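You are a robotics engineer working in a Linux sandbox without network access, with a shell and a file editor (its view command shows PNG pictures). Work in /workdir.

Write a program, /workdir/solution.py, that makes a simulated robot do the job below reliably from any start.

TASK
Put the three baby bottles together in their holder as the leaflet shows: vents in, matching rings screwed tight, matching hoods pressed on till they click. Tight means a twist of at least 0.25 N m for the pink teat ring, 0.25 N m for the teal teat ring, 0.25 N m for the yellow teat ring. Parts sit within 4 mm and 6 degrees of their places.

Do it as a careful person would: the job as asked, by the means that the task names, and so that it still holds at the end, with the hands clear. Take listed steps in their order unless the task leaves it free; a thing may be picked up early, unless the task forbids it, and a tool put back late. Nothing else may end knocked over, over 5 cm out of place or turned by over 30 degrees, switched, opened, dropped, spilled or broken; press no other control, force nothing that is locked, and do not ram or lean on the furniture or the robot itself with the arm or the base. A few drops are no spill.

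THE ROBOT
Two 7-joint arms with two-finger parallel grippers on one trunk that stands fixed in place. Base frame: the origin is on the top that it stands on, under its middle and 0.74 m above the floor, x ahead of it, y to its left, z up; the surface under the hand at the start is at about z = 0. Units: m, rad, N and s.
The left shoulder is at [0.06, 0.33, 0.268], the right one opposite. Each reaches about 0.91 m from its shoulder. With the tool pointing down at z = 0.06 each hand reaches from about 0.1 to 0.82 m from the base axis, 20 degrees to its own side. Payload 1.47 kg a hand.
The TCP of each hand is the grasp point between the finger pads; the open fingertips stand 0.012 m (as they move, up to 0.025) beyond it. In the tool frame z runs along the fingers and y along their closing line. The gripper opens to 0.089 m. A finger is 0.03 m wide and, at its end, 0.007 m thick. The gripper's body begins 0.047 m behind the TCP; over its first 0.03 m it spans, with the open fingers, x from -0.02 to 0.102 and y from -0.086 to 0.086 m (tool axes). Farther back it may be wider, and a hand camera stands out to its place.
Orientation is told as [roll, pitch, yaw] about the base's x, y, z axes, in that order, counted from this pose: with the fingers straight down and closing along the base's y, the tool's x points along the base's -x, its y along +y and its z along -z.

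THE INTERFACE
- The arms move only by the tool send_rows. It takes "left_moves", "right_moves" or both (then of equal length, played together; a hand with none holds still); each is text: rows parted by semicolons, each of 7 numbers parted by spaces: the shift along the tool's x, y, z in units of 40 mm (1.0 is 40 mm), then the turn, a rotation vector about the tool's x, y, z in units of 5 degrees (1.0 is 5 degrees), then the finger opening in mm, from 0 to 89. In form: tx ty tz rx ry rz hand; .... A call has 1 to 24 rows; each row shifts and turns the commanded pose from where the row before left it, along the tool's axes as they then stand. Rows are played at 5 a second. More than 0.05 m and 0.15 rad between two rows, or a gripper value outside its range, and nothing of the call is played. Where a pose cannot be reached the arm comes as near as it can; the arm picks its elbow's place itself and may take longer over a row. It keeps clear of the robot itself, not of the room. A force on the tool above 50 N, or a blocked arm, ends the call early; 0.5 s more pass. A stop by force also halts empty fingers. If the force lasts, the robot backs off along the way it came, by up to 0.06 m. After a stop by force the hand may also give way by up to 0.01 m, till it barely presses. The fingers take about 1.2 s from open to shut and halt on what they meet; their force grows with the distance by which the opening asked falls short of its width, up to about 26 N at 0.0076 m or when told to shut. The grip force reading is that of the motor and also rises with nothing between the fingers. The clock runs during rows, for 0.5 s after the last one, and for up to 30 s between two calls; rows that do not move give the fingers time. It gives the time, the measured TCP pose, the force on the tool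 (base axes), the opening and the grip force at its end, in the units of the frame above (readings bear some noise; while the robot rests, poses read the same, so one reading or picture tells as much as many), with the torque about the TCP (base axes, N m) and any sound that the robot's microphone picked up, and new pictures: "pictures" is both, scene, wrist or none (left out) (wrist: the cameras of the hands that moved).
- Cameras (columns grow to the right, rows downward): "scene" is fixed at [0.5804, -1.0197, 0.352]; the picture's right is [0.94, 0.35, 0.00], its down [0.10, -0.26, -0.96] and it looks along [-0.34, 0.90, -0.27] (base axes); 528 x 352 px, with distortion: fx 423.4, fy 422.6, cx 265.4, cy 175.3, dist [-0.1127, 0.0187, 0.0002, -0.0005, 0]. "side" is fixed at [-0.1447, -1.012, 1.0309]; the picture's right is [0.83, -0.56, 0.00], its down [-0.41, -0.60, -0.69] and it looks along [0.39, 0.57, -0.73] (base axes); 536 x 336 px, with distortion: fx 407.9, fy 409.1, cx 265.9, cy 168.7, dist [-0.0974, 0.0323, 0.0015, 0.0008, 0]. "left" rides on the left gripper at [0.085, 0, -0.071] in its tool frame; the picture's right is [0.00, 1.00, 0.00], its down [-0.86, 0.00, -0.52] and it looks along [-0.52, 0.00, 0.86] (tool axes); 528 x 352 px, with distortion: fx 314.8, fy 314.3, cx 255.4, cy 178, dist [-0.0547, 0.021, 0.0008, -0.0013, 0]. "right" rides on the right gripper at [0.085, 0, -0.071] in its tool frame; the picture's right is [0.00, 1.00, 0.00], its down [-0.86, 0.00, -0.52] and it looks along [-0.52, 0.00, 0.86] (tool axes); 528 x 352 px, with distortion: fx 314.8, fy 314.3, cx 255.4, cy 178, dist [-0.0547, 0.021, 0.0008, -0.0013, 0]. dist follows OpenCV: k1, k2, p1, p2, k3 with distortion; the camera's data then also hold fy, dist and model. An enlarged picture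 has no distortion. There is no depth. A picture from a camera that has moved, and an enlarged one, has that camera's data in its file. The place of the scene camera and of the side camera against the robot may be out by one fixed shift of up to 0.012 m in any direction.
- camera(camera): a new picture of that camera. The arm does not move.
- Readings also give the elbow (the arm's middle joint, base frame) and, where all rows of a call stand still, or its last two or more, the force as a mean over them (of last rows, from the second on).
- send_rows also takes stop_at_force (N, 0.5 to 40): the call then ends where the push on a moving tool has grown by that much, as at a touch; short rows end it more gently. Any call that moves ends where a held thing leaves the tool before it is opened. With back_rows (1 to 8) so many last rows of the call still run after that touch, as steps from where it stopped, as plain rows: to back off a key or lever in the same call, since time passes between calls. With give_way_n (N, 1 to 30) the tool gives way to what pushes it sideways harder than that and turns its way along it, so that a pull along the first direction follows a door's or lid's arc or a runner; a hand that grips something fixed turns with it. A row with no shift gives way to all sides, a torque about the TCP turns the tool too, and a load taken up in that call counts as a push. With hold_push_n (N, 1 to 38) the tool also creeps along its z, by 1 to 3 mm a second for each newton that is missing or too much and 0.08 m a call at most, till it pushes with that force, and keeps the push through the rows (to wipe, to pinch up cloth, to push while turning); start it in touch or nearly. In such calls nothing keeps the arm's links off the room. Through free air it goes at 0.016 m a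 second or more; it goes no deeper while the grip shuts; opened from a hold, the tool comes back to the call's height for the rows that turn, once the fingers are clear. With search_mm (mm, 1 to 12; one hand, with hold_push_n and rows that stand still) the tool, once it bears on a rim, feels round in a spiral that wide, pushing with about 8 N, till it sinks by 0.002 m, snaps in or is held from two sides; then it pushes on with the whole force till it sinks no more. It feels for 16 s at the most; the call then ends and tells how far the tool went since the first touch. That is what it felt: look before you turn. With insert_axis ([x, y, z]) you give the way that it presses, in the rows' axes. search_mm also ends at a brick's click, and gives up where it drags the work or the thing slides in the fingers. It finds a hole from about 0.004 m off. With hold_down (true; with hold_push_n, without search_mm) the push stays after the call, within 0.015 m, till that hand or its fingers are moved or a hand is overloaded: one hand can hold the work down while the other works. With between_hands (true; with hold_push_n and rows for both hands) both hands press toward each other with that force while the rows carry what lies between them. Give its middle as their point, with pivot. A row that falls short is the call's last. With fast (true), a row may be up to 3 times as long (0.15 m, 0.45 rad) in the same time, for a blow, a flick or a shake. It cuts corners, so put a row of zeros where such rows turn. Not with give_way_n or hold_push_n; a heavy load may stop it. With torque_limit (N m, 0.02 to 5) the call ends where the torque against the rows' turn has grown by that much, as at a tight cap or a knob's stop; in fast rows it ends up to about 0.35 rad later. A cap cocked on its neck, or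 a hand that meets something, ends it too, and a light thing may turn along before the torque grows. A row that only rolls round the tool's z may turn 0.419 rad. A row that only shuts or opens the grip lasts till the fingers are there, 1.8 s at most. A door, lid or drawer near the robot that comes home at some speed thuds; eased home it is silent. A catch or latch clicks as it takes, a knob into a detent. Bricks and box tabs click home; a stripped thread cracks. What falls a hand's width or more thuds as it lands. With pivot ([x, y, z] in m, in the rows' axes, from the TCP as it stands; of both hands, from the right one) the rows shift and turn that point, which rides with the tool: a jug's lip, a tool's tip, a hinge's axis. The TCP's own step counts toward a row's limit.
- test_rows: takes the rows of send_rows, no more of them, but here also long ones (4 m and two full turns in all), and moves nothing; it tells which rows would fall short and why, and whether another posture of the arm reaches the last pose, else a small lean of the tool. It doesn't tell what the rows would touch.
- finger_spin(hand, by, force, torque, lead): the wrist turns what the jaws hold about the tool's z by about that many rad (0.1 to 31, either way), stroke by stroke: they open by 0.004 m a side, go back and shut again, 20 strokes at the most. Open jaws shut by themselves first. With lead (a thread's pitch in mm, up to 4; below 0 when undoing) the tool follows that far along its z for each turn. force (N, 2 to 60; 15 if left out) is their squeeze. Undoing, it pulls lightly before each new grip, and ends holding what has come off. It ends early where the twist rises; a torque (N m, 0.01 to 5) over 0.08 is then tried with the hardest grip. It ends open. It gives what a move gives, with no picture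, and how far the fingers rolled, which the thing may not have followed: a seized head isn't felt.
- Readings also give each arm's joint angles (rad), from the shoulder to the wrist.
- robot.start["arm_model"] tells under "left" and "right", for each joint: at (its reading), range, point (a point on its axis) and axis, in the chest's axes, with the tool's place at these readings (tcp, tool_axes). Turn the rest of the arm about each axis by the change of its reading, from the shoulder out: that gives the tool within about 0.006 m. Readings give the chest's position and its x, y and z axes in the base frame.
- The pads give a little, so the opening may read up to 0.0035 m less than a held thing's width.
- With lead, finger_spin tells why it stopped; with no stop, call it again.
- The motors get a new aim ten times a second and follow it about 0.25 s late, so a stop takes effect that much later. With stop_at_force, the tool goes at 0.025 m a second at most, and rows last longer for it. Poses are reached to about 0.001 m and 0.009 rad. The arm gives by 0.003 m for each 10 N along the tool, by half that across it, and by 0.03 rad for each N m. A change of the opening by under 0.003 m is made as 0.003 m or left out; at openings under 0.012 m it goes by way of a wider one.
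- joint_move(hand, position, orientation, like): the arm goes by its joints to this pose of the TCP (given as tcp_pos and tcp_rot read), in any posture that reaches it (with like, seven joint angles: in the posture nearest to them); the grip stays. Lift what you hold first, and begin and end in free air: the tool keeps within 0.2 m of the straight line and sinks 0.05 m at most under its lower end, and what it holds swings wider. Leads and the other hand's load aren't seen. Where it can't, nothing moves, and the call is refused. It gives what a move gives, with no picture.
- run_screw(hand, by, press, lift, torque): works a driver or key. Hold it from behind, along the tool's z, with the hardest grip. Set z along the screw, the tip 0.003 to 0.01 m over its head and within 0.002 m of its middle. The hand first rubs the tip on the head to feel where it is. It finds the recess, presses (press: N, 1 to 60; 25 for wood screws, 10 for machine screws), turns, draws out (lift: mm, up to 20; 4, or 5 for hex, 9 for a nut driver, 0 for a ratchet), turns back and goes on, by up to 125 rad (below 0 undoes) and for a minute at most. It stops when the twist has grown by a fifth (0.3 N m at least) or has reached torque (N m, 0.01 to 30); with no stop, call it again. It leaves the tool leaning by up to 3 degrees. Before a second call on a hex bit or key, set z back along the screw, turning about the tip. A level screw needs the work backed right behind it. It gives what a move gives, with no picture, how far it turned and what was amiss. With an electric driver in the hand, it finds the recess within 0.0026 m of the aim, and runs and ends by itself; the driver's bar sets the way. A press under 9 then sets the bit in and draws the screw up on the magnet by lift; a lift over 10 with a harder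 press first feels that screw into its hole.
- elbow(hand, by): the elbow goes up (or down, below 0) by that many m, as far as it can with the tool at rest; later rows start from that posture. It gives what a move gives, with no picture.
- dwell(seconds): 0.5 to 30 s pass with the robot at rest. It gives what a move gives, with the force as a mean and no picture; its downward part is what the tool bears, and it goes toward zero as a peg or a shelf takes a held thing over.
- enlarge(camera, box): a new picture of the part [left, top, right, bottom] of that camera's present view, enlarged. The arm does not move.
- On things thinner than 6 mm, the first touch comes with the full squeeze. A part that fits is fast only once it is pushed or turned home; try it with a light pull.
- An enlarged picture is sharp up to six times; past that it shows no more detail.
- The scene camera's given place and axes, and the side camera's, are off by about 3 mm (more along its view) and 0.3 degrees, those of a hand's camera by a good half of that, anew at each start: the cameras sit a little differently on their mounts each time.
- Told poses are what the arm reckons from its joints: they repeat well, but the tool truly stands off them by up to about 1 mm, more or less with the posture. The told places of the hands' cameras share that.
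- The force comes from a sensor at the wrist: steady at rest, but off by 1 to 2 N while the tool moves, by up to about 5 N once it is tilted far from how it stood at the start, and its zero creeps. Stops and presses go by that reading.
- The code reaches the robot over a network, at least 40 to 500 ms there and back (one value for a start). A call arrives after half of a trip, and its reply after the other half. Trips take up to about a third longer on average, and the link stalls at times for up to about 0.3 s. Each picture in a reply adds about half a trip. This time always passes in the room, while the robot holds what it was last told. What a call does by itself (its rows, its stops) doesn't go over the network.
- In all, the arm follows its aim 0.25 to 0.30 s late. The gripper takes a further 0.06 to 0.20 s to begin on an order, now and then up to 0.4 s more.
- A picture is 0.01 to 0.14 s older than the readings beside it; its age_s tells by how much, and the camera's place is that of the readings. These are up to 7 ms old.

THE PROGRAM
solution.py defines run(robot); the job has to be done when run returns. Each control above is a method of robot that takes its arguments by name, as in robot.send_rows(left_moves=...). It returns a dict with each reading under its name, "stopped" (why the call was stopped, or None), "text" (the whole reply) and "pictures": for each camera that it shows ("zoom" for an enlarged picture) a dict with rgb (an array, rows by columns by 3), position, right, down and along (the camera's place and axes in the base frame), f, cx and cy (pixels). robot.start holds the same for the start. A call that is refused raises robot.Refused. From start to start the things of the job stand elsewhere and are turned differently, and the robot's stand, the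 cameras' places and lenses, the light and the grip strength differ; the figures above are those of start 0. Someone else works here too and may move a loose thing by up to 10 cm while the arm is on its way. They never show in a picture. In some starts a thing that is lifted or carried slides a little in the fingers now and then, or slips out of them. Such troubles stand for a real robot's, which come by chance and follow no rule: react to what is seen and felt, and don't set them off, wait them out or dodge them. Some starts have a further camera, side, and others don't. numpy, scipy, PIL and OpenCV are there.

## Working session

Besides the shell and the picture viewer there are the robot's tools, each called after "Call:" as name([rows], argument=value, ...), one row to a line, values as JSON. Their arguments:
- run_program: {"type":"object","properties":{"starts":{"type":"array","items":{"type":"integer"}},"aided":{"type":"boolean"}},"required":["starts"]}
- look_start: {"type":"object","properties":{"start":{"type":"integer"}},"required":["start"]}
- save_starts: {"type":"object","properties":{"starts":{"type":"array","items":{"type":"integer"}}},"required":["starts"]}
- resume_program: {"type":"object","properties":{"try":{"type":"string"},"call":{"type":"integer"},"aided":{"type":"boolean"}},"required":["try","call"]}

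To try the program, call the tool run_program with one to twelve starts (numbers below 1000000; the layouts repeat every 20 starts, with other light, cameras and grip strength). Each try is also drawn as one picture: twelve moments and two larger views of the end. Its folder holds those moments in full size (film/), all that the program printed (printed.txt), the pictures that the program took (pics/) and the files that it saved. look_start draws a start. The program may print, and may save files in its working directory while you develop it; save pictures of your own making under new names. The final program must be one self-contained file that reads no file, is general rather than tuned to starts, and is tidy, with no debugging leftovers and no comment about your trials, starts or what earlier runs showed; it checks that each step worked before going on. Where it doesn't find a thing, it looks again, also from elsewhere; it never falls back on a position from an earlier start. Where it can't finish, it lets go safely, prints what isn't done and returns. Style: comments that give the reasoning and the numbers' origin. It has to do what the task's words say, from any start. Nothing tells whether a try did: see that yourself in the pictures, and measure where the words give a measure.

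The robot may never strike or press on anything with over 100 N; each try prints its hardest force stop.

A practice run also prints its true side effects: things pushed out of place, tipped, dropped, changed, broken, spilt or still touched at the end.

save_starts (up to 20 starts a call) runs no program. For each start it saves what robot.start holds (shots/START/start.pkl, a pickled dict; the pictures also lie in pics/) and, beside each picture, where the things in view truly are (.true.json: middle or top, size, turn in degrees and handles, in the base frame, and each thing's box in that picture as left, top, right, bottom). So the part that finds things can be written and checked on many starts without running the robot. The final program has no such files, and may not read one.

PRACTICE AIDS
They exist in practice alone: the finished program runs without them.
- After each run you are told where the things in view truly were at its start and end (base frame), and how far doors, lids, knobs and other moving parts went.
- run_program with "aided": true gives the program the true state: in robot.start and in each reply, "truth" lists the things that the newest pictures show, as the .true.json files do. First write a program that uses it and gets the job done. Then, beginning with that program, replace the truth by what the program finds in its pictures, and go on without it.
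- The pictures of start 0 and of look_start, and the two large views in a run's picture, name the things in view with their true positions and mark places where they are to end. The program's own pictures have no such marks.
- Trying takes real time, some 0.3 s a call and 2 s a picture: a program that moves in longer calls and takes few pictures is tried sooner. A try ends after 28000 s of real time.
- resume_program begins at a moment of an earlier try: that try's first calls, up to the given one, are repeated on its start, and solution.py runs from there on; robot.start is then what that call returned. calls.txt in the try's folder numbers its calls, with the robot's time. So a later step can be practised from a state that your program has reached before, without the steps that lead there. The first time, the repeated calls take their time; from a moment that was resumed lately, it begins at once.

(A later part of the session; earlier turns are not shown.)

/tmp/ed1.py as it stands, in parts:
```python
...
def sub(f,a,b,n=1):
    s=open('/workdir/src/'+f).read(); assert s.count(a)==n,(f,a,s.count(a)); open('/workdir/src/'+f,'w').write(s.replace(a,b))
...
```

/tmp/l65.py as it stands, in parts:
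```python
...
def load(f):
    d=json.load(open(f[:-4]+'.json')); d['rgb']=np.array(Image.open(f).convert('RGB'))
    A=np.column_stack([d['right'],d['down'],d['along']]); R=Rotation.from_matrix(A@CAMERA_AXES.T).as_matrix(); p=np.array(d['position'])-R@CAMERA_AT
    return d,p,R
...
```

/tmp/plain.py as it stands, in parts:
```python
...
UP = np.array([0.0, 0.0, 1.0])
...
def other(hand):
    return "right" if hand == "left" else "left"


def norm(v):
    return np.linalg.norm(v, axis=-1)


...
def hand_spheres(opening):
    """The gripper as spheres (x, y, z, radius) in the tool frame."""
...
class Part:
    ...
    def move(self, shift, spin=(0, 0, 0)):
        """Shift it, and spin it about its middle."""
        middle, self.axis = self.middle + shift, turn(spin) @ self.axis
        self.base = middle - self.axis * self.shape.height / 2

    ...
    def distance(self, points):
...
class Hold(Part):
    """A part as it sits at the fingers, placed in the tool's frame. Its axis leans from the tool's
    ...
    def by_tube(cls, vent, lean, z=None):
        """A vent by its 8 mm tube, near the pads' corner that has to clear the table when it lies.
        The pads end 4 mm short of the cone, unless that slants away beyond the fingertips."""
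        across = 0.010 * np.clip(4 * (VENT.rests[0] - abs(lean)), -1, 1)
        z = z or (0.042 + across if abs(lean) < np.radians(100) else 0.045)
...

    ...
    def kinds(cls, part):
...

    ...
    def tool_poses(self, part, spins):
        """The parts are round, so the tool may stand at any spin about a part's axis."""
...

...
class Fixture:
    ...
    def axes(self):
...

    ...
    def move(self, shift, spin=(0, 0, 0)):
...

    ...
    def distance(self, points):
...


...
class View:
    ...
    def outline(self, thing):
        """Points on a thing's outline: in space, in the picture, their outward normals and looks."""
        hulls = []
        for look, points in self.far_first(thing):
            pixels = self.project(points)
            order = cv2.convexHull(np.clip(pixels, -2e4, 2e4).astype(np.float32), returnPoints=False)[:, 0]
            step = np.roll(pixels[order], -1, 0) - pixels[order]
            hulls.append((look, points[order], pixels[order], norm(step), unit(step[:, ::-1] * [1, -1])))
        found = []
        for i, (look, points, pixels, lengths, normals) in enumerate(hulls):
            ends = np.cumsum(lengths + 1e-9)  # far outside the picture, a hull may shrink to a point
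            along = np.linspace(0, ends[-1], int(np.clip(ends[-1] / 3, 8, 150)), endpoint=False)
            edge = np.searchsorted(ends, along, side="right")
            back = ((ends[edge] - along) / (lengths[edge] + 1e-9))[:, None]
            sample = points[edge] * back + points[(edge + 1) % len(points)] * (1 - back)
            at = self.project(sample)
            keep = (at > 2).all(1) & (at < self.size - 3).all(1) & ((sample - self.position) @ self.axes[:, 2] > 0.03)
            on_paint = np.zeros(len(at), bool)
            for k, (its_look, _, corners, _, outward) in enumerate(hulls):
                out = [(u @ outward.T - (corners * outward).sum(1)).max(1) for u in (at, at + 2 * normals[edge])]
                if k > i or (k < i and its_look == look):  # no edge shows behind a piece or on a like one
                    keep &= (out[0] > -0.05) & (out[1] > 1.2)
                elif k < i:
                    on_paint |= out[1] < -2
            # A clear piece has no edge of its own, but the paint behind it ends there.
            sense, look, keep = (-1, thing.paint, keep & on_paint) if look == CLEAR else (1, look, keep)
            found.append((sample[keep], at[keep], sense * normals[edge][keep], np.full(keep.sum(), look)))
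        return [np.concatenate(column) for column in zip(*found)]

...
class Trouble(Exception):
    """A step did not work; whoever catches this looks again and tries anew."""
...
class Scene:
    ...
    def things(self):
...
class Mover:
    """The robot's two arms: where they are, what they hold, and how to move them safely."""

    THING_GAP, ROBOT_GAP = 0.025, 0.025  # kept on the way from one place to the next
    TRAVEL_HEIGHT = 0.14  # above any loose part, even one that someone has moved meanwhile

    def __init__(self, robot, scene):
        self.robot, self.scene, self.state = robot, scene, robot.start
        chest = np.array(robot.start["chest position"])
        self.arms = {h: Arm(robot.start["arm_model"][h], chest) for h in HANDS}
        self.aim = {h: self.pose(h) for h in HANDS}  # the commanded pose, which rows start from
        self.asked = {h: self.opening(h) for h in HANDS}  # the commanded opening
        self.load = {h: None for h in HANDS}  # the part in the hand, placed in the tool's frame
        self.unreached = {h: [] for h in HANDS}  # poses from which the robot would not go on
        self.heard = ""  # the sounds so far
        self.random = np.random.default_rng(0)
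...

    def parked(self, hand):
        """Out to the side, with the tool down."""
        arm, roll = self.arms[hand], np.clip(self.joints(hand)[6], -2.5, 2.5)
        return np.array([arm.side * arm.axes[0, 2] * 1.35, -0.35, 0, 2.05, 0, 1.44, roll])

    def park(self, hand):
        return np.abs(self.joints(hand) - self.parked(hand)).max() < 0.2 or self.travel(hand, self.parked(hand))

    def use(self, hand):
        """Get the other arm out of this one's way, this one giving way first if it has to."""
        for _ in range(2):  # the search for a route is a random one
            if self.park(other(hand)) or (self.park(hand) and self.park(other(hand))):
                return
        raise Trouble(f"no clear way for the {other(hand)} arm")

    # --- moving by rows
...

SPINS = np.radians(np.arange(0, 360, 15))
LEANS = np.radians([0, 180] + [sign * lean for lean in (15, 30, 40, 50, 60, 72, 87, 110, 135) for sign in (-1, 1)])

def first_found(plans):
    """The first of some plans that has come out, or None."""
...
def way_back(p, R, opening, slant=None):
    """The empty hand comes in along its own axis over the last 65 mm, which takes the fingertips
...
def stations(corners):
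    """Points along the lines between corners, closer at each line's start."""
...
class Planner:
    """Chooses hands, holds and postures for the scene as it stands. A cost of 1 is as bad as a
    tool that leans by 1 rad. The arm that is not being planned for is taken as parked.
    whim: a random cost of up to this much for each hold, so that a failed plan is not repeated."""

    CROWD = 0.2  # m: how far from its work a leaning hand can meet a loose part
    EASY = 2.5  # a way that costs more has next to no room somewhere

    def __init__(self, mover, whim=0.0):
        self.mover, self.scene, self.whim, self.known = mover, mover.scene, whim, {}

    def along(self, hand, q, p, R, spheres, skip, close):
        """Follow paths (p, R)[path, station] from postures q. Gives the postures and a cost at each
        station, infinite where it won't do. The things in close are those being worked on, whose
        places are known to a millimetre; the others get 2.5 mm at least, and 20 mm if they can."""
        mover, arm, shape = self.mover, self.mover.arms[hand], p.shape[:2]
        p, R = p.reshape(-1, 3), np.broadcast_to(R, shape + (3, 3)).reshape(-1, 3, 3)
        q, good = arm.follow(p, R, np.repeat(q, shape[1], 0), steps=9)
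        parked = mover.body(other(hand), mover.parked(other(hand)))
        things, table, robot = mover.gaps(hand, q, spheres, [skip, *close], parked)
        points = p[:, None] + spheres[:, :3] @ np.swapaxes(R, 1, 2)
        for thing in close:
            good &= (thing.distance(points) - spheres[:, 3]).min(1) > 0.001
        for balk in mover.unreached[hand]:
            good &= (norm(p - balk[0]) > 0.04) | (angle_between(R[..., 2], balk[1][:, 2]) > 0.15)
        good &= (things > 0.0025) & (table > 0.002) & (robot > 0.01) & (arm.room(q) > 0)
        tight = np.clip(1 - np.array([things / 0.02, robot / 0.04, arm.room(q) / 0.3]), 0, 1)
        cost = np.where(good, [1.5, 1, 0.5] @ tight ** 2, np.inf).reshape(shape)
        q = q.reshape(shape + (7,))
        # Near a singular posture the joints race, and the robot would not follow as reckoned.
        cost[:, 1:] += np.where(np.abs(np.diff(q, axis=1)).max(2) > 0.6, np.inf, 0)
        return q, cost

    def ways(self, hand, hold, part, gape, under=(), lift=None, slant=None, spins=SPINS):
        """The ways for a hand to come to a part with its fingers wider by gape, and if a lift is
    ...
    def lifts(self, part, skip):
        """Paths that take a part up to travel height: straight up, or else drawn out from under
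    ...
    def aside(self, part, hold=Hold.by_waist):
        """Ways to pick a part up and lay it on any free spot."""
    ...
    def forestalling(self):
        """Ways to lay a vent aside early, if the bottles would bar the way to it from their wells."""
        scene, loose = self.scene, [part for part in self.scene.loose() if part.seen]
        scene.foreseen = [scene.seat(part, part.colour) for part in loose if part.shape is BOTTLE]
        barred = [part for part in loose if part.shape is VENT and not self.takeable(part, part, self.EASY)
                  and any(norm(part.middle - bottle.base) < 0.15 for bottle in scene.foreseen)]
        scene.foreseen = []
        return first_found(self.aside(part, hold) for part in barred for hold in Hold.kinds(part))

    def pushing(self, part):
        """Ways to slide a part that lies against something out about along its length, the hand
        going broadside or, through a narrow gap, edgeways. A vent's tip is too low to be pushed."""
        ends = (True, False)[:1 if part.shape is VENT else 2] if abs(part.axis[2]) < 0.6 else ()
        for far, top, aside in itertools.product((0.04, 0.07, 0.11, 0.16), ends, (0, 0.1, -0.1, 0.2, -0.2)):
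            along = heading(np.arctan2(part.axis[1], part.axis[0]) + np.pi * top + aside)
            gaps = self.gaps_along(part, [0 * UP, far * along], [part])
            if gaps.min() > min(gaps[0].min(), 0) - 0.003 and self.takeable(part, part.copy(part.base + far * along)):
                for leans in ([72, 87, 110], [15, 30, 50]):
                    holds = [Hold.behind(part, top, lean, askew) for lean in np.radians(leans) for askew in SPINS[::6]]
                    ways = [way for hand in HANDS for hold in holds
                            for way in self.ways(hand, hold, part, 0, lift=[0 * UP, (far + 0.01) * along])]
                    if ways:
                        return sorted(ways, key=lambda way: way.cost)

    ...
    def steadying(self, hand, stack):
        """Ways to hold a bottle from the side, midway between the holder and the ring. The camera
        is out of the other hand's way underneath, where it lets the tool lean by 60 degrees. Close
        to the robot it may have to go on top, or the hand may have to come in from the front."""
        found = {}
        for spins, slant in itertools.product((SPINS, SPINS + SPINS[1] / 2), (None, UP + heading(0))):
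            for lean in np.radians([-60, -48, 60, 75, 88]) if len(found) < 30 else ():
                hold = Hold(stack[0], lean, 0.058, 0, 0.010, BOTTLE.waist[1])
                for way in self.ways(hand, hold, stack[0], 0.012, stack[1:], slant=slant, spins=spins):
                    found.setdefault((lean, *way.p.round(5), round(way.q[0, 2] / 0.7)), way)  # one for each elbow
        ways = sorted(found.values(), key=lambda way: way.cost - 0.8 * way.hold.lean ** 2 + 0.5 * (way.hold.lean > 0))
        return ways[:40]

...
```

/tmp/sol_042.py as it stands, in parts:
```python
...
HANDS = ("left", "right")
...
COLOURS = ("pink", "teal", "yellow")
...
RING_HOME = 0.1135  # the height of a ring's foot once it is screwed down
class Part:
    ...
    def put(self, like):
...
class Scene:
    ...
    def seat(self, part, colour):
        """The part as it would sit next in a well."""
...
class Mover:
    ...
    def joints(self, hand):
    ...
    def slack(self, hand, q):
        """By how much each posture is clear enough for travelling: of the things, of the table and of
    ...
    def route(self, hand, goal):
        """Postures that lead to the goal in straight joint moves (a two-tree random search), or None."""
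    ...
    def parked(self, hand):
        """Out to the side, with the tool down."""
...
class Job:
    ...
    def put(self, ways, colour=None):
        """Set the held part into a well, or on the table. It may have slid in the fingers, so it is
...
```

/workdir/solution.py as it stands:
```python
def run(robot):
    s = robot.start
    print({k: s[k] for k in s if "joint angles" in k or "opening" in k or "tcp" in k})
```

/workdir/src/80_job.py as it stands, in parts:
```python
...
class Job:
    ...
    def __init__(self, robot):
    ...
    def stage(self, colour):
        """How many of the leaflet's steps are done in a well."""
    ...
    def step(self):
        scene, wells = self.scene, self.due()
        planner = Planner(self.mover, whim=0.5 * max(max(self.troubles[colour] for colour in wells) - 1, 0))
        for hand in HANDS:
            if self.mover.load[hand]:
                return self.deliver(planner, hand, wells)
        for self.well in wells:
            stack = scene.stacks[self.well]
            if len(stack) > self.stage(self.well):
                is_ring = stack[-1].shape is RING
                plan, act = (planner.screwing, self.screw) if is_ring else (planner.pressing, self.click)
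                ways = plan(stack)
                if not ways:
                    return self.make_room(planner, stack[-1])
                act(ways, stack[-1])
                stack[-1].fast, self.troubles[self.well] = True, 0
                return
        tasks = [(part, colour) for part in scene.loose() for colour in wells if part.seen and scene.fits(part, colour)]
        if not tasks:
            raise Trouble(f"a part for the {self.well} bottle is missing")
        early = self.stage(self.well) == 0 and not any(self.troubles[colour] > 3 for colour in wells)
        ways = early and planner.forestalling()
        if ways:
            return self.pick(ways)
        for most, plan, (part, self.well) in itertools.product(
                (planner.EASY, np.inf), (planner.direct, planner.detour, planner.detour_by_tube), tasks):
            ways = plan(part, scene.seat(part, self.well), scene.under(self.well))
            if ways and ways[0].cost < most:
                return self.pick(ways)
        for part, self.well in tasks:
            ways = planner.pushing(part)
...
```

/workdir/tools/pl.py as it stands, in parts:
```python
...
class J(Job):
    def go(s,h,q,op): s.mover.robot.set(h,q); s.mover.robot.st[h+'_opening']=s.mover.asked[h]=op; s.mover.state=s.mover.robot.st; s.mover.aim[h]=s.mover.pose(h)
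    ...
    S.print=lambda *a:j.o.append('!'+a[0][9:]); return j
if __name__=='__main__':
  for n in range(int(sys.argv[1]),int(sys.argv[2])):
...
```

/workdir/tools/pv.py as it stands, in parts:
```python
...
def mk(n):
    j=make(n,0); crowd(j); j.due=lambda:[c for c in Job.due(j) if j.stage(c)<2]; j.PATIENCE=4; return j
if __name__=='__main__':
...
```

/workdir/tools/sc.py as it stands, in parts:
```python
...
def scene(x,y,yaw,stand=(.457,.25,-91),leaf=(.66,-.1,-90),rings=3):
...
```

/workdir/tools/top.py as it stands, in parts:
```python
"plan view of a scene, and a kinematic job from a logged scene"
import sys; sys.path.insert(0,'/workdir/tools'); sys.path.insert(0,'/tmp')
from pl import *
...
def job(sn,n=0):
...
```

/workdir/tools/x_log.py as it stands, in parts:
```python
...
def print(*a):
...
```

```bash
cd /workdir; cp /tmp/sol_042.py solution.py; cat /tmp/t22.out; cat > /tmp/t23.py <<'EOF'
import sys,glob; sys.path.insert(0,'/workdir/tools')
from top import *
D=pickle.load(open('/workdir/runs/040_start65/v001.pkl','rb'))
def mk():
    j=job(D['scene'],5); sc=j.scene
    for k,c in enumerate(COLOURS):
        for p in (sc.parts[k],sc.parts[3+k])+((sc.parts[6],) if k==0 else ()):
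            p.put(sc.seat(p,c)); sc.stacks[c].append(p)
    sc.parts[6].base[2]=RING_HOME
    j.go('left',np.array([1.414, -0.134, -0.26, 2.152, -0.038, 1.124, -0.126]),.0688)
    j.go('right',np.array([1.679, 0.293, 0.035, 1.95, -0.588, 1.794, -0.51]),.0676)
    return j
if __name__=='__main__':
  j=mk(); m=j.mover
  for h in HANDS:
    print(h,m.slack(h,np.array([m.joints(h),m.parked(h)])))
    for s in range(5):
        m.random=np.random.default_rng(s); t=time.process_time(); P=m.route(h,m.parked(h)); print(s,P and np.round(P,2),'%.1f'%(time.process_time()-t))
EOF
OMP_NUM_THREADS=1 python /tmp/t23.py
```

```text
   right NONE ['screw', 'take_places'] [[0.069, 0.024, 0.122, 0.04], [0.021, 0.0, 0.007, 0.069]] [-1.35 -0.35  0.    2.05  0.    1.44 -0.05] [ 1.13 -0.14  0.    2.16 -0.    1.12  1.41]
   left NONE ['screw', 'take_places'] [[0.069, 0.024, 0.004, 0.04], [0.027, 0.024, 0.007, 0.057]] [-1.35 -0.35  0.    2.05  0.    1.44  1.41] [ 1.62  0.31  0.09  1.92 -0.6   1.81 -0.51]
   right NONE ['screw', 'take_places'] [[0.056, 0.024, -0.006, 0.04], [0.049, 0.0, 0.019, 0.068]] [-1.35 -0.35  0.    2.05  0.    1.44 -0.31] [ 1.25  0.41  0.    1.47 -0.    1.26  1.27]
   right NONE [] [[0.052, 0.0, 0.019, 0.068], [0.059, 0.024, -0.006, 0.04]] [-0.22  0.15 -0.1   2.14  0.41  1.84  0.34] [ 1.25  0.41  0.    1.47 -0.    1.26  1.27]
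0 S2.00 S2.00 S1.75
   right NONE ['screw', 'take_places'] [[0.069, 0.024, 0.122, 0.04], [0.02, 0.0, 0.008, 0.069]] [-1.35 -0.35  0.    2.05  0.    1.44 -0.05] [ 1.13 -0.14  0.    2.16 -0.    1.12  1.41]
   left NONE ['screw', 'take_places'] [[0.069, 0.024, 0.004, 0.04], [0.027, 0.024, 0.008, 0.057]] [-1.35 -0.35  0.    2.05  0.    1.44  1.41] [ 1.62  0.31  0.09  1.93 -0.6   1.81 -0.51]
   right NONE ['screw', 'take_places'] [[0.055, 0.024, -0.007, 0.04], [0.049, 0.0, 0.018, 0.068]] [-1.35 -0.35  0.    2.05  0.    1.44 -0.32] [ 1.25  0.41  0.    1.47 -0.    1.26  1.27]
   right NONE [] [[0.052, 0.0, 0.018, 0.068], [0.059, 0.024, -0.007, 0.04]] [-0.22  0.14 -0.1   2.14  0.4   1.84  0.34] [ 1.25  0.41  0.    1.47 -0.    1.26  1.27]
1 S2.00 S2.00 S1.75
   right NONE ['screw', 'take_places'] [[0.069, 0.024, 0.121, 0.04], [0.019, 0.0, 0.007, 0.069]] [-1.35 -0.35  0.    2.05  0.    1.44 -0.05] [ 1.13 -0.14  0.    2.16 -0.    1.12  1.41]
   left NONE ['screw', 'take_places'] [[0.069, 0.024, 0.003, 0.04], [0.027, 0.024, 0.007, 0.057]] [-1.35 -0.35  0.    2.05  0.    1.44  1.41] [ 1.62  0.31  0.09  1.92 -0.6   1.81 -0.5 ]
   right NONE ['screw', 'take_places'] [[0.054, 0.024, -0.008, 0.04], [0.049, 0.0, 0.017, 0.068]] [-1.35 -0.35  0.    2.05  0.    1.44 -0.31] [ 1.25  0.41  0.    1.47 -0.    1.26  1.27]
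   right NONE [] [[0.052, 0.0, 0.017, 0.068], [0.058, 0.024, -0.008, 0.04]] [-0.23  0.14 -0.1   2.15  0.4   1.84  0.33] [ 1.25  0.41  0.    1.47 -0.    1.26  1.27]
2 S2.00 S2.00 S1.75
   right NONE ['screw', 'take_places'] [[0.069, 0.024, 0.122, 0.04], [0.02, 0.0, 0.008, 0.069]] [-1.35 -0.35  0.    2.05  0.    1.44 -0.05] [ 1.13 -0.14  0.    2.16 -0.    1.12  1.41]
   left NONE ['screw', 'take_places'] [[0.069, 0.024, 0.004, 0.04], [0.027, 0.024, 0.008, 0.057]] [-1.35 -0.35  0.    2.05  0.    1.44  1.41] [ 1.62  0.31  0.09  1.93 -0.6   1.81 -0.51]
   right NONE ['screw', 'take_places'] [[0.055, 0.024, -0.007, 0.04], [0.049, 0.0, 0.018, 0.068]] [-1.35 -0.35  0.    2.05  0.    1.44 -0.31] [ 1.25  0.41  0.    1.47 -0.    1.26  1.27]
   right NONE [] [[0.052, 0.0, 0.018, 0.068], [0.059, 0.024, -0.007, 0.04]] [-0.22  0.14 -0.1   2.14  0.41  1.84  0.34] [ 1.25  0.41  0.    1.47 -0.    1.26  1.27]
3 S2.00 S2.00 S1.75
   right NONE ['screw', 'take_places'] [[0.069, 0.024, 0.121, 0.04], [0.019, 0.0, 0.01, 0.069]] [-1.35 -0.35  0.    2.05  0.    1.44  0.1 ] [ 1.13 -0.13  0.    2.16 -0.    1.12  1.42]
   left NONE ['screw', 'take_places'] [[0.069, 0.024, 0.007, 0.04], [0.027, 0.024, 0.01, 0.057]] [-1.35 -0.35  0.    2.05  0.    1.44  1.42] [ 1.62  0.3   0.1   1.94 -0.6   1.8  -0.51]
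   right NONE ['screw', 'take_places'] [[0.056, 0.024, -0.006, 0.04], [0.049, 0.0, 0.019, 0.068]] [-1.35 -0.35  0.    2.05  0.    1.44 -0.33] [ 1.25  0.42  0.    1.46 -0.    1.26  1.27]
   right NONE [] [[0.052, 0.0, 0.019, 0.068], [0.059, 0.024, -0.006, 0.04]] [-0.22  0.15 -0.09  2.13  0.4   1.84  0.33] [ 1.25  0.42  0.    1.46 -0.    1.26  1.27]
4 S2.00 S2.00 S1.75
   left NONE ['pick', 'reach', 'use', 'park'] [[0.031, 0.024, 0.009, 0.057], [0.069, 0.024, 0.005, 0.04]] [ 1.13 -0.14  0.    2.16 -0.    1.12  1.41] [ 1.62  0.31  0.09  1.93 -0.6   1.81 -0.51]
   right NONE ['pick', 'reach', 'use', 'park'] [[0.02, 0.0, 0.009, 0.069], [0.069, 0.024, 0.121, 0.04]] [ 1.62  0.31  0.09  1.93 -0.6   1.81 -0.51] [ 1.13 -0.14  0.    2.16 -0.    1.12  1.41]
   left NONE ['pick', 'reach', 'use', 'park'] [[0.031, 0.024, 0.009, 0.057], [0.069, 0.024, 0.005, 0.04]] [ 1.13 -0.14  0.    2.16 -0.    1.12  1.41] [ 1.62  0.31  0.09  1.93 -0.6   1.81 -0.51]
   right NONE ['screw', 'take_places'] [[0.055, 0.024, -0.008, 0.04], [0.049, 0.0, 0.017, 0.068]] [-1.35 -0.35  0.    2.05  0.    1.44 -0.32] [ 1.25  0.41  0.    1.47 -0.    1.26  1.27]
   right NONE [] [[0.052, 0.0, 0.017, 0.068], [0.058, 0.024, -0.008, 0.04]] [-0.23  0.14 -0.1   2.14  0.4   1.84  0.33] [ 1.25  0.41  0.    1.47 -0.    1.26  1.27]
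5 S2.00 S2.00 S1.75
   right NONE ['screw', 'take_places'] [[0.055, 0.024, -0.007, 0.04], [0.049, 0.0, 0.017, 0.068]] [-1.35 -0.35  0.    2.05  0.    1.44 -0.33] [ 1.25  0.42  0.    1.46 -0.    1.26  1.28]
   right NONE [] [[0.052, 0.0, 0.017, 0.068], [0.058, 0.024, -0.007, 0.04]] [-0.22  0.15 -0.09  2.13  0.4   1.84  0.33] [ 1.25  0.42  0.    1.46 -0.    1.26  1.28]
6 S2.00 S2.00 S1.75
   left NONE ['pick', 'reach', 'use', 'park'] [[0.031, 0.024, 0.007, 0.057], [0.069, 0.024, 0.003, 0.04]] [ 1.13 -0.14  0.    2.17 -0.    1.12  1.41] [ 1.62  0.32  0.09  1.92 -0.6   1.81 -0.51]
   right NONE ['screw', 'take_places'] [[0.055, 0.024, -0.007, 0.04], [0.049, 0.0, 0.018, 0.068]] [-1.35 -0.35  0.    2.05  0.    1.44 -0.31] [ 1.25  0.41  0.    1.48 -0.    1.26  1.27]
   right NONE [] [[0.052, 0.0, 0.018, 0.068], [0.059, 0.024, -0.007, 0.04]] [-0.22  0.14 -0.1   2.15  0.41  1.84  0.34] [ 1.25  0.41  0.    1.48 -0.    1.26  1.27]
7 S2.00 S2.00 S1.75
left [[0.03  0.024 0.035 0.057]
 [0.069 0.024 0.01  0.04 ]]
0 None 8.4
1 None 9.3
2 None 8.6
3 None 9.2
4 None 9.0
right [[0.016 0.    0.035 0.069]
 [0.069 0.024 0.094 0.04 ]]
0 None 7.9
1 None 7.7
2 None 8.0
3 None 7.7
4 None 8.2
```

```bash
cd /workdir; rm -rf /tmp/src_042; cp -r src /tmp/src_042; python - <<'EOF'
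import sys; sys.path.insert(0,'/tmp')
from ed1 import sub
sub('50_motion.py','''    def parked(self, hand):
        """Out to the side, with the tool down."""
        arm, roll = self.arms[hand], np.clip(self.joints(hand)[6], -2.5, 2.5)
        return np.array([arm.side * arm.axes[0, 2] * 1.35, -0.35, 0, 2.05, 0, 1.44, roll])

    def park(self, hand):
        return np.abs(self.joints(hand) - self.parked(hand)).max() < 0.2 or self.travel(hand, self.parked(hand))

    def use(self, hand):
        """Get the other arm out of this one's way, this one giving way first if it has to."""
        for _ in range(2):  # the search for a route is a random one
            if self.park(other(hand)) or (self.park(hand) and self.park(other(hand))):
                return
        raise Trouble(f"no clear way for the {other(hand)} arm")
''','''    def parked(self, hand, out=ASIDE):
        """Swung out to the side by so many rad, with the tool down."""
        arm, roll = self.arms[hand], np.clip(self.joints(hand)[6], -2.5, 2.5)
        return np.array([arm.side * arm.axes[0, 2] * out, -0.35, 0, 2.05, 0, 1.44, roll])

    def park(self, hand, out=ASIDE):
        goal = self.parked(hand, out)
        return np.abs(self.joints(hand) - goal).max() < 0.2 or self.travel(hand, goal)

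    def use(self, hand):
        """Get the other arm out of this one's way. Where they bar each other, either may have to give
        way first, and only in part if its shoulder can't swing past the other's wrist."""
        if not self.park(other(hand)) and not any(
                self.park(first, out) and self.park(other(first)) and self.park(other(hand))
                for out in (self.ASIDE, 0.2, -0.4) for first in (hand, other(hand))):
            raise Trouble(f"no clear way for the {other(hand)} arm")
''')
sub('50_motion.py','''has moved meanwhile

''','''has moved meanwhile
    ASIDE = 1.35  # rad: an arm that is swung out this far leaves the whole table to the other

''')
sub('70_plans.py','''        found = []
        for lift, gape in itertools.product(self.lifts(pose, [hold.part, *under]), (0.02, 0.011)):
            if not found or (found[0].cost > 1.5 and gape < 0.02):
                found = sorted(found + self.ways(hand, hold, pose, gape, under, lift), key=lambda way: way.cost)
        return found
''','''        found = []
        for lift in self.lifts(pose, [hold.part, *under]):
            # Where room is short, the fingers open less; the least leaves 3 mm a side, three times their error.
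            for gape, spins, enough in ((0.02, SPINS, np.inf), (0.011, SPINS, 1.5), (0.006, FINE_SPINS, np.inf)):
                if not found or found[0].cost > enough:
                    found = sorted(found + self.ways(hand, hold, pose, gape, under, lift, spins=spins),
                                   key=lambda way: way.cost)
        return found
''')
sub('70_plans.py','''SPINS = np.radians(np.arange(0, 360, 15))
''','''SPINS, FINE_SPINS = np.radians(np.arange(0, 360, 15)), np.radians(np.arange(0, 360, 7.5))
''')
sub('70_plans.py','''(SPINS, SPINS + SPINS[1] / 2)''','''(SPINS, FINE_SPINS[1::2])''')
EOF
tools/build.sh; cp solution.py /tmp/plain.py
cat > /tmp/t24.py <<'EOF'
import sys; sys.path.insert(0,'/tmp')
from t23 import *
tr=Mover.travel
def travel(s,h,g):
    t=time.process_time(); r=tr(s,h,g); print('  ',h,g.round(2),r,'%.1f'%(time.process_time()-t)); return r
Mover.travel=travel
for h in HANDS:
    j=mk(); print('use',h); j.mover.use(h)
EOF
OMP_NUM_THREADS=1 python /tmp/t24.py & OMP_NUM_THREADS=1 python /tmp/t20.py | sed 's/np.float64//g'; wait
```

```text
use left
   right [-1.35 -0.35  0.    2.05  0.    1.44 -0.51] False 7.7
   left [-1.35 -0.35  0.    2.05  0.    1.44 -0.13] False 8.7
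   right [-1.35 -0.35  0.    2.05  0.    1.44 -0.51] True 5.8
   left [-1.35 -0.35  0.    2.05  0.    1.44 -0.13] True 0.0
use right
   left [-1.35 -0.35  0.    2.05  0.    1.44 -0.13] False 7.9
   right [-1.35 -0.35  0.    2.05  0.    1.44 -0.51] False 7.4
   left [-1.35 -0.35  0.    2.05  0.    1.44 -0.13] False 8.4
   right [-0.2  -0.35  0.    2.05  0.    1.44 -0.51] True 5.0
   left [-1.35 -0.35  0.    2.05  0.    1.44 -0.13] True 0.0
034_start30 0 [0.383 0.011 0.013] 3.0 ('right', -110, (2.18)) now [(-110, 'left', 'by_tube', (1.95)), (-110, 'right', 'by_tube', (2.18)), (110, 'left', 'by_tube', (1.99)), (110, 'right', 'by_tube', (2.27))] later [] 11s
034_start30 1 [0.383 0.011 0.013] 4.0 ('right', -110, (2.24)) now [(-110, 'left', 'by_tube', (2.0)), (-110, 'right', 'by_tube', (2.24)), (110, 'left', 'by_tube', (2.04)), (110, 'right', 'by_tube', (2.34))] later [] 10s
034_start30 2 [0.383 0.011 0.013] 4.0 ('right', -110, (2.02)) now [(-110, 'left', 'by_tube', (1.78)), (-110, 'right', 'by_tube', (2.02)), (110, 'left', 'by_tube', (1.82)), (110, 'right', 'by_tube', (2.12))] later [] 11s
034_start30 3 [0.383 0.013 0.013] 3.0 None now [] later [] 12s
034_start30 4 [0.382 0.01  0.013] 3.0 None now [] later [] 12s
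034_start30 5 [0.382 0.012 0.013] 3.0 None now [] later [] 13s
034_start30 6 [0.382 0.01  0.013] 4.0 ('right', -110, (2.21)) now [(-110, 'left', 'by_tube', (1.97)), (-110, 'right', 'by_tube', (2.21)), (110, 'left', 'by_tube', (2.01)), (110, 'right', 'by_tube', (2.3))] later [] 11s
034_start30 7 [0.381 0.011 0.013] 4.0 None now [] later [] 12s
038_start50 0 [0.384 0.011 0.013] 3.0 ('right', -110, (2.17)) now [(-110, 'left', 'by_tube', (1.94)), (-110, 'right', 'by_tube', (2.17)), (110, 'left', 'by_tube', (1.98)), (110, 'right', 'by_tube', (2.25))] later [] 11s
038_start50 1 [0.384 0.011 0.013] 4.0 ('right', -110, (2.22)) now [(-110, 'left', 'by_tube', (1.98)), (-110, 'right', 'by_tube', (2.22)), (110, 'left', 'by_tube', (2.03)), (110, 'right', 'by_tube', (2.32))] later [] 10s
038_start50 2 [0.384 0.011 0.013] 4.0 ('right', -110, (2.02)) now [(-110, 'left', 'by_tube', (1.78)), (-110, 'right', 'by_tube', (2.02)), (110, 'left', 'by_tube', (1.82)), (110, 'right', 'by_tube', (2.11))] later [] 10s
038_start50 3 [0.384 0.013 0.013] 3.0 ('right', -110, (2.28)) now [(-110, 'left', 'by_tube', (2.05)), (-110, 'right', 'by_tube', (2.28)), (110, 'left', 'by_tube', (2.09)), (110, 'right', 'by_tube', (2.35))] later [] 10s
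038_start50 4 [0.383 0.01  0.013] 3.0 None now [] later [] 11s
038_start50 5 [0.383 0.012 0.013] 3.0 None now [] later [] 12s
038_start50 6 [0.383 0.01  0.013] 4.0 ('right', -110, (2.2)) now [(-110, 'left', 'by_tube', (1.96)), (-110, 'right', 'by_tube', (2.2)), (110, 'left', 'by_tube', (2.0)), (110, 'right', 'by_tube', (2.28))] later [] 11s
038_start50 7 [0.382 0.011 0.013] 4.0 None now [] later [] 12s
```

```bash
cd /workdir; cat > /tmp/t25.py <<'EOF'
import sys,glob; sys.path.insert(0,'/workdir/tools')
from top import *
D=pickle.load(open('/workdir/runs/034_start30/v001.pkl','rb'))
for seed in (0,3,4,5,7):
    j=job(D['scene'],10); g=np.random.default_rng(seed)
    if seed:
        for t in j.scene.parts: t.move(g.normal(size=3)*[.001,.001,0],[0,0,g.normal()*.02])
        j.scene.holder.move(g.normal(size=3)*.0007,[0,0,g.normal()*.005])
        j.scene.stand.move(g.normal(size=3)*.001,[0,0,g.normal()*.005])
    sc=j.scene; v=min(sc.parts[3:6],key=lambda p:norm(p.middle-[.383,.012,0])); pl=Planner(j.mover)
    print('seed',seed,[l[-1] for l in pl.lifts(v,[v])])
    h=Hold.by_tube(v,np.radians(110)); spins=np.radians(np.arange(0,360,7.5)); p,R=h.tool_poses(v,spins)
    for gape in (0,.006,.011):
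      sp=hand_spheres(h.width+gape); pts=p[:,None]+sp[:,:3]@np.swapaxes(R,1,2)
      for i in np.where(R[:,2,2]<-.8)[0]:
        back=way_back(p[i],R[i],h.width+gape); st=stations([p[i],*(p[i]+back)]); P=st[:,None]+sp[:,:3]@R[i].T
        out=[]
        for t in [t for t in sc.things() if t is not v]:
            d=t.distance(P)-sp[:,3]
            if d.min()<.008: a,b=np.unravel_index(d.argmin(),d.shape); out.append('%s %.1f st%d %s'%(t,d.min()*1e3,a,sp[b]))
        print('  gape',gape,'roll %.0f'%np.degrees(np.arcsin(R[i,2,1])),'table %.1f'%((pts[i,:,2]-sp[:,3]).min()*1e3),'own %.1f'%((v.distance(P)-sp[:,3]).min()*1e3),out)
    if seed>=3: break
EOF
OMP_NUM_THREADS=1 python /tmp/t25.py
```

```text
seed 0 [array([0.   , 0.   , 0.144])]
  gape 0 roll 15 table 3.8 own -1.8 ['stand -1.1 st1 [ 0.011 -0.01  -0.004  0.006]']
  gape 0 roll 7 table 4.7 own -1.8 ['stand 1.2 st0 [ 0.008 -0.015 -0.021  0.009]']
  gape 0 roll 0 table 5.7 own -1.8 ['holder 7.3 st1 [-0.011  0.01  -0.004  0.006]', 'stand 4.2 st0 [ 0.008 -0.015 -0.021  0.009]']
  gape 0 roll -7 table 4.7 own -1.8 ['holder 4.9 st1 [-0.011  0.01  -0.004  0.006]']
  gape 0 roll -15 table 3.8 own -1.8 ['holder 3.4 st2 [-0.011  0.01   0.005  0.006]']
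  gape 0.006 roll 15 table 2.9 own 0.4 ['stand -3.2 st1 [ 0.011 -0.013 -0.004  0.006]']
  gape 0.006 roll 7 table 4.2 own 0.4 ['stand 0.3 st1 [ 0.011 -0.013 -0.004  0.006]']
  gape 0.006 roll 0 table 5.5 own 0.4 ['holder 5.8 st1 [-0.011  0.013 -0.004  0.006]', 'stand 2.4 st0 [ 0.008 -0.018 -0.021  0.009]']
  gape 0.006 roll -7 table 4.2 own 0.4 ['holder 4.0 st1 [-0.011  0.013 -0.004  0.006]', 'stand 5.1 st0 [ 0.011 -0.013  0.014  0.006]']
  gape 0.006 roll -15 table 2.9 own 0.4 ['holder 3.3 st3 [-0.011  0.013  0.014  0.006]', 'stand 7.0 st0 [ 0.    -0.013  0.014  0.006]']
  gape 0.011 roll 15 table 2.2 own 2.6 ['stand -5.4 st0 [ 0.011 -0.015 -0.004  0.006]']
  gape 0.011 roll 7 table 3.8 own 2.6 ['holder 7.0 st0 [-0.011  0.015 -0.004  0.006]', 'stand -2.0 st0 [ 0.011 -0.015 -0.004  0.006]']
  gape 0.011 roll 0 table 5.5 own 2.6 ['holder 5.1 st1 [-0.011  0.015 -0.004  0.006]', 'stand 0.9 st0 [ 0.011 -0.015  0.014  0.006]']
  gape 0.011 roll -7 table 3.8 own 2.6 ['holder 4.0 st1 [-0.011  0.015 -0.004  0.006]', 'stand 2.7 st0 [ 0.011 -0.015  0.014  0.006]']
  gape 0.011 roll -15 table 2.2 own 2.6 ['holder 3.3 st3 [-0.011  0.015  0.014  0.006]', 'stand 4.5 st0 [ 0.    -0.015  0.014  0.006]']
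seed 3 [array([0.   , 0.   , 0.144])]
  gape 0 roll 15 table 3.8 own -1.8 ['stand -1.8 st1 [ 0.011 -0.01  -0.004  0.006]']
  gape 0 roll 7 table 4.7 own -1.8 ['stand 0.9 st0 [ 0.008 -0.015 -0.021  0.009]']
  gape 0 roll 0 table 5.7 own -1.8 ['holder 7.7 st1 [-0.011  0.01  -0.004  0.006]', 'stand 3.5 st0 [ 0.008 -0.015 -0.021  0.009]']
  gape 0 roll -7 table 4.7 own -1.8 ['holder 4.8 st1 [-0.011  0.01  -0.004  0.006]', 'stand 7.3 st0 [ 0.011 -0.01   0.014  0.006]']
  gape 0 roll -15 table 3.8 own -1.8 ['holder 2.8 st2 [-0.011  0.01   0.005  0.006]']
  gape 0.006 roll 15 table 2.9 own 0.4 ['stand -3.9 st0 [ 0.011 -0.013 -0.004  0.006]']
  gape 0.006 roll 7 table 4.2 own 0.4 ['stand -0.4 st1 [ 0.011 -0.013 -0.004  0.006]']
  gape 0.006 roll 0 table 5.5 own 0.4 ['holder 5.9 st1 [-0.011  0.013 -0.004  0.006]', 'stand 1.9 st0 [ 0.008 -0.018 -0.021  0.009]']
  gape 0.006 roll -7 table 4.2 own 0.4 ['holder 3.6 st1 [-0.011  0.013 -0.004  0.006]', 'stand 4.3 st0 [ 0.011 -0.013  0.014  0.006]']
  gape 0.006 roll -15 table 2.9 own 0.4 ['holder 2.5 st3 [-0.011  0.013  0.014  0.006]', 'stand 6.1 st0 [ 0.    -0.013  0.014  0.006]']
  gape 0.011 roll 15 table 2.2 own 2.6 ['stand -6.3 st0 [ 0.011 -0.015 -0.004  0.006]']
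  gape 0.011 roll 7 table 3.8 own 2.6 ['holder 6.9 st0 [-0.011  0.015 -0.004  0.006]', 'stand -2.9 st0 [ 0.011 -0.015 -0.004  0.006]']
  gape 0.011 roll 0 table 5.5 own 2.6 ['holder 4.8 st1 [-0.011  0.015 -0.004  0.006]', 'stand 0.1 st0 [ 0.011 -0.015  0.014  0.006]']
  gape 0.011 roll -7 table 3.8 own 2.6 ['holder 3.2 st1 [-0.011  0.015 -0.004  0.006]', 'stand 1.9 st0 [ 0.011 -0.015  0.014  0.006]']
  gape 0.011 roll -15 table 2.2 own 2.6 ['holder 2.5 st3 [-0.011  0.015  0.014  0.006]', 'stand 3.7 st0 [ 0.    -0.015  0.014  0.006]']
```

```bash
cd /workdir; python - <<'EOF'
import sys; sys.path.insert(0,'/tmp')
from ed1 import sub
sub('70_plans.py','''            # Where room is short, the fingers open less; the least leaves 3 mm a side, three times their error.
            for gape, spins, enough in ((0.02, SPINS, np.inf), (0.011, SPINS, 1.5), (0.006, FINE_SPINS, np.inf)):
''','''            # Where room is short the fingers open less; 4 mm a side still cover their error and the part's.
            for gape, spins, enough in ((0.02, SPINS, np.inf), (0.011, SPINS, 1.5), (0.008, FINE_SPINS, np.inf)):
''')
sub('70_plans.py','''    whim: a random cost of up to this much for each hold, so that a failed plan is not repeated."""
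''','''    whim: a random cost of up to this much for each hold, so that a failed plan is not repeated.
    bold: as a last resort the hand may come within 1 mm of things, about as well as they are known."""
''')
sub('70_plans.py','''    def __init__(self, mover, whim=0.0):
        self.mover, self.scene, self.whim, self.known = mover, mover.scene, whim, {}
''','''    def __init__(self, mover, whim=0.0, bold=False):
        self.mover, self.scene, self.whim, self.known = mover, mover.scene, whim, {}
        self.least_gap = 0.001 if bold else 0.0025
''')
sub('70_plans.py','''the others get 2.5 mm at least, and 20 mm if they can."""''','''the others get the least gap, and 20 mm if they can."""''')
sub('70_plans.py','''(things > 0.0025)''','''(things > self.least_gap)''')
sub('70_plans.py','''        return first_found(self.aside(part, hold) for part in barred for hold in Hold.kinds(part))
''','''        return first_found(planner.aside(part, hold) for planner in (self, Planner(self.mover, self.whim, bold=True))
                           for part in barred for hold in Hold.kinds(part))
''')
sub('80_job.py','''        planner = Planner(self.mover, whim=0.5 * max(max(self.troubles[colour] for colour in wells) - 1, 0))
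''','''        troubles = max(self.troubles[colour] for colour in wells)
        planner = Planner(self.mover, whim=0.5 * max(troubles - 1, 0), bold=troubles > 3)
''')
sub('80_job.py','''        early = self.stage(self.well) == 0 and not any(self.troubles[colour] > 3 for colour in wells)
        ways = early and planner.forestalling()
''','''        ways = self.stage(self.well) == 0 and troubles <= 3 and planner.forestalling()
''')
EOF
tools/build.sh; cp solution.py /tmp/plain.py
cat > /tmp/t26.py <<'EOF'
import sys,glob; sys.path.insert(0,'/workdir/tools')
from top import *
D=pickle.load(open('/workdir/runs/%s/v001.pkl'%sys.argv[1],'rb')); out=[]
for seed in range(24):
    j=job(D['scene'],10); g=np.random.default_rng(seed)
    for t in j.scene.parts: t.move(g.normal(size=3)*[.001,.001,0],[0,0,g.normal()*.02])
    j.scene.holder.move(g.normal(size=3)*.0007,[0,0,g.normal()*.005])
    j.scene.stand.move(g.normal(size=3)*.001,[0,0,g.normal()*.005])
    t=time.process_time(); w=Planner(j.mover).forestalling(); t=time.process_time()-t
    if w:
        w=w[0]; sp=hand_spheres(w.opening); P=stations([w.p,*(w.p+w.back)])[:,None]+sp[:,:3]@w.R.T
        out.append('%s%d/%.0f/%.1fmm/%.0fs'%(w.hand[0],np.degrees(w.hold.lean),w.opening*1e3,(j.scene.distance(P,[w.hold.part])-sp[:,3]).min()*1e3,t))
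    else: out.append('NONE')
print(*out)
EOF
OMP_NUM_THREADS=1 python /tmp/t26.py 034_start30 & OMP_NUM_THREADS=1 python /tmp/t26.py 038_start50; wait
```

```text
r-110/19/1.6mm/11s r-110/19/3.0mm/5s r-110/19/4.7mm/6s r-110/16/3.3mm/6s r-110/19/1.1mm/10s r-110/16/2.7mm/6s r-110/19/3.2mm/5s r-110/16/3.1mm/6s r-110/19/3.1mm/5s r-110/19/3.3mm/5s r-110/19/2.7mm/6s r-110/19/2.8mm/6s r-110/19/4.1mm/5s r-110/19/4.9mm/5s r-110/19/4.7mm/5s r-110/19/3.0mm/6s r-110/19/1.7mm/10s r-110/16/3.9mm/6s r-110/19/3.0mm/5s r-110/16/1.2mm/10s r-110/19/3.7mm/5s r-110/19/3.4mm/5s r-110/19/2.5mm/6s r-110/19/2.6mm/5s
r-110/19/1.7mm/11s r-110/19/3.1mm/5s r-110/19/4.7mm/6s r-110/19/2.5mm/5s r-110/19/1.8mm/10s r-110/19/2.0mm/10s r-110/19/3.2mm/5s r-110/16/2.8mm/6s r-110/19/2.8mm/5s r-110/19/3.0mm/5s r-110/19/2.8mm/6s r-110/19/2.7mm/6s r-110/19/3.8mm/5s r-110/19/4.6mm/5s r-110/19/4.7mm/5s r-110/19/2.7mm/6s r-110/19/1.8mm/10s r-110/16/3.6mm/6s r-110/19/2.7mm/5s r-110/16/1.5mm/10s r-110/19/3.8mm/5s r-110/19/3.1mm/5s r-110/19/2.6mm/6s r-110/19/2.6mm/5s
```

```bash
cd /workdir; python - <<'EOF'
import sys; sys.path.insert(0,'/tmp')
from ed1 import sub
sub('70_plans.py','''        for lift in self.lifts(pose, [hold.part, *under]):
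            # Where room is short the fingers open less; 4 mm a side still cover their error and the part's.
            for gape, spins, enough in ((0.02, SPINS, np.inf), (0.011, SPINS, 1.5), (0.008, FINE_SPINS, np.inf)):
                if not found or found[0].cost > enough:
                    found = sorted(found + self.ways(hand, hold, pose, gape, under, lift, spins=spins),
                                   key=lambda way: way.cost)
''','''        for lift, gape in itertools.product(self.lifts(pose, [hold.part, *under]), (0.02, self.least_gape)):
            if not found or (found[0].cost > 1.5 and gape < 0.02):
                found += self.ways(hand, hold, pose, gape, under, lift, spins=self.spins)
                found.sort(key=lambda way: way.cost)
''')
sub('70_plans.py','''    bold: as a last resort the hand may come within 1 mm of things, about as well as they are known."""
''','''    bold: as a last resort, search more finely, let the fingers open by just 4 mm a side, and let the
        hand come within 1 mm of things, which is about how well their places are known."""
''')
sub('70_plans.py','''        self.least_gap = 0.001 if bold else 0.0025
''','''        self.spins, self.least_gape, self.least_gap = (FINE_SPINS, 0.008, 0.001) if bold else (SPINS, 0.011, 0.0025)
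''')
sub('70_plans.py','''                    ways = [way for hand in HANDS for hold in holds
                            for way in self.ways(hand, hold, part, 0, lift=[0 * UP, (far + 0.01) * along])]
''','''                    path = [0 * UP, (far + 0.01) * along]
                    ways = [way for hand in HANDS for hold in holds
                            for way in self.ways(hand, hold, part, 0, lift=path, spins=self.spins)]
''')
EOF
tools/build.sh; cp solution.py /tmp/plain.py; awk 'length>120' solution.py
OMP_NUM_THREADS=1 python /tmp/t26.py 034_start30 & OMP_NUM_THREADS=1 python /tmp/t26.py 038_start50; wait
```

```text
r-110/16/2.4mm/9s r-110/19/3.1mm/3s r-110/19/4.7mm/3s r-110/19/2.5mm/3s r-110/16/2.1mm/8s r-110/16/2.4mm/8s r-110/19/3.2mm/3s r-110/16/2.8mm/8s r-110/19/2.8mm/3s r-110/19/3.0mm/3s r-110/19/2.8mm/3s r-110/19/2.7mm/4s r-110/19/3.8mm/3s r-110/19/4.6mm/3s r-110/19/4.7mm/3s r-110/19/2.7mm/4s r-110/16/1.7mm/8s r-110/16/3.6mm/8s r-110/19/2.7mm/3s r-110/16/1.5mm/8s r-110/19/3.8mm/3s r-110/19/3.1mm/3s r-110/19/2.6mm/3s r-110/19/2.6mm/3s
r-110/16/1.6mm/9s r-110/19/3.0mm/3s r-110/19/4.7mm/3s r-110/16/3.3mm/8s r-110/16/2.1mm/8s r-110/16/2.7mm/9s r-110/19/3.2mm/3s r-110/16/3.1mm/8s r-110/19/3.1mm/3s r-110/19/3.3mm/3s r-110/19/2.7mm/3s r-110/19/2.8mm/3s r-110/19/4.1mm/3s r-110/19/4.9mm/3s r-110/19/4.7mm/3s r-110/19/3.0mm/4s r-110/16/2.0mm/8s r-110/16/3.9mm/8s r-110/19/3.0mm/3s r-110/16/1.2mm/8s r-110/19/3.7mm/3s r-110/19/3.4mm/3s r-110/19/2.5mm/3s r-110/19/2.6mm/3s
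```

```bash
cd /workdir; sed -i 's/j.PATIENCE=4; //' tools/pv.py; (OMP_NUM_THREADS=1 python tools/pv.py 0 45 > /tmp/pvA.out 2>&1 & OMP_NUM_THREADS=1 python tools/pv.py 45 90 > /tmp/pvB.out 2>&1; wait); cat /tmp/pvA.out /tmp/pvB.out | awk '{print $2}' | sort | uniq -c; grep -h FAIL /tmp/pvA.out /tmp/pvB.out
```

```text
Still running in the background as job /tmp/bash_jobs.1000/dc6a5b9cf96b (pid 12585).
```

```bash
cat /tmp/pvA.out /tmp/pvB.out | awk '{print $2}' | sort | uniq -c; grep -h -E "FAIL|!" /tmp/pvA.out /tmp/pvB.out | cut -c1-300
```

```text
     21 OK
12 OK 465s v:L-50/0.4 v:L-50/1.1 ROOM(blue vent) !the blue vent can't be reached. ROOM(blue vent) !the blue vent can't be reached. ROOM(blue vent) !the blue vent can't be reached. ROOM(blue vent) !the blue vent can't be reached. PUSHL110/5.2 (0.05) v:L-110/2.7 >TABLEL-11
```

```bash
cut -c1-170 /tmp/pvA.out /tmp/pvB.out; ps aux | grep pv.py | head
```

```text
0 OK 47s v:R-50/0.5 v:L-87/0.3 v:L-110/1.6 >TABLEL-110/0.5 v:L-60/0.5
1 OK 28s v:L-50/0.7 v:R-60/0.4 v:L-110/0.6 >TABLEL-110/1.3 v:R-72/0.3
2 OK 31s v:L-50/0.6 v:L-72/0.9 v:L-87/0.7 >TABLEL-87/0.7 v:R-50/0.5
3 OK 20s v:L-50/1.4 v:L-50/0.6 v:R-72/0.4 >TABLER-72/0.1 v:L-72/0.3
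4 OK 10s v:L-50/0.9 v:L-40/0.8 v:L-50/0.6
5 OK 149s v:L-40/0.8 v:L-72/1.0 >TABLEL-72/0.2 v:L-72/0.2 PUSHR72/2.8 (0.08) v:L110/1.9 >TABLEL110/1.0 v:R-72/0.6
6 OK 25s v:L-50/1.5 v:L-72/0.3 v:L-72/1.5 >TABLEL-72/0.3 v:L-60/0.3
7 OK 13s v:L-60/0.5 v:L-30/2.3 v:R-72/0.4
8 OK 20s v:R-40/0.8 v:R-60/0.4 v:L-50/0.5
9 OK 18s v:R-40/1.0 v:L-40/0.7 v:L-50/0.7
10 OK 13s v:L-50/0.5 v:L-50/0.6 v:L-50/0.8
11 OK 18s v:L-50/0.7 v:L-60/1.7 v:L-40/0.7
12 OK 465s v:L-50/0.4 v:L-50/1.1 ROOM(blue vent) !the blue vent can't be reached. ROOM(blue vent) !the blue vent can't be reached. ROOM(blue vent) !the blue vent can't be
45 OK 28s v:L-50/0.4 v:L87/1.1 >TABLEL87/0.1 v:L-50/0.5 v:R-72/0.3 >TABLER-72/0.1 v:R-50/1.0
46 OK 20s v:L-60/0.6 v:L-87/0.7 v:L-50/1.3
47 OK 33s v:L-50/0.6 v:L-72/0.9 v:R-50/0.9
48 OK 36s v:L-50/1.5 v:L-110/2.3 >TABLEL-110/0.6 v:L-50/0.7 v:L87/0.5 >TABLEL87/0.1 v:R-50/0.8
49 OK 64s v:L-40/0.7 v:L-50/0.7 v:R60/1.3 >TABLER60/0.2 v:L-50/0.6
50 OK 26s v:L-87/1.6 v:R-60/0.5 v:L-110/1.2 >TABLEL-110/1.0 v:R-72/0.3
51 OK 13s v:R-40/0.8 v:L-72/0.4 v:L-50/0.8
52 OK 30s v:L-60/1.7 v:L-40/0.9 v:L-60/0.7 >TABLEL-60/0.2 v:L-60/0.4
agent    12832  0.0  0.0   4320  2700 ?        S    07:49   0:00 grep pv.py
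```

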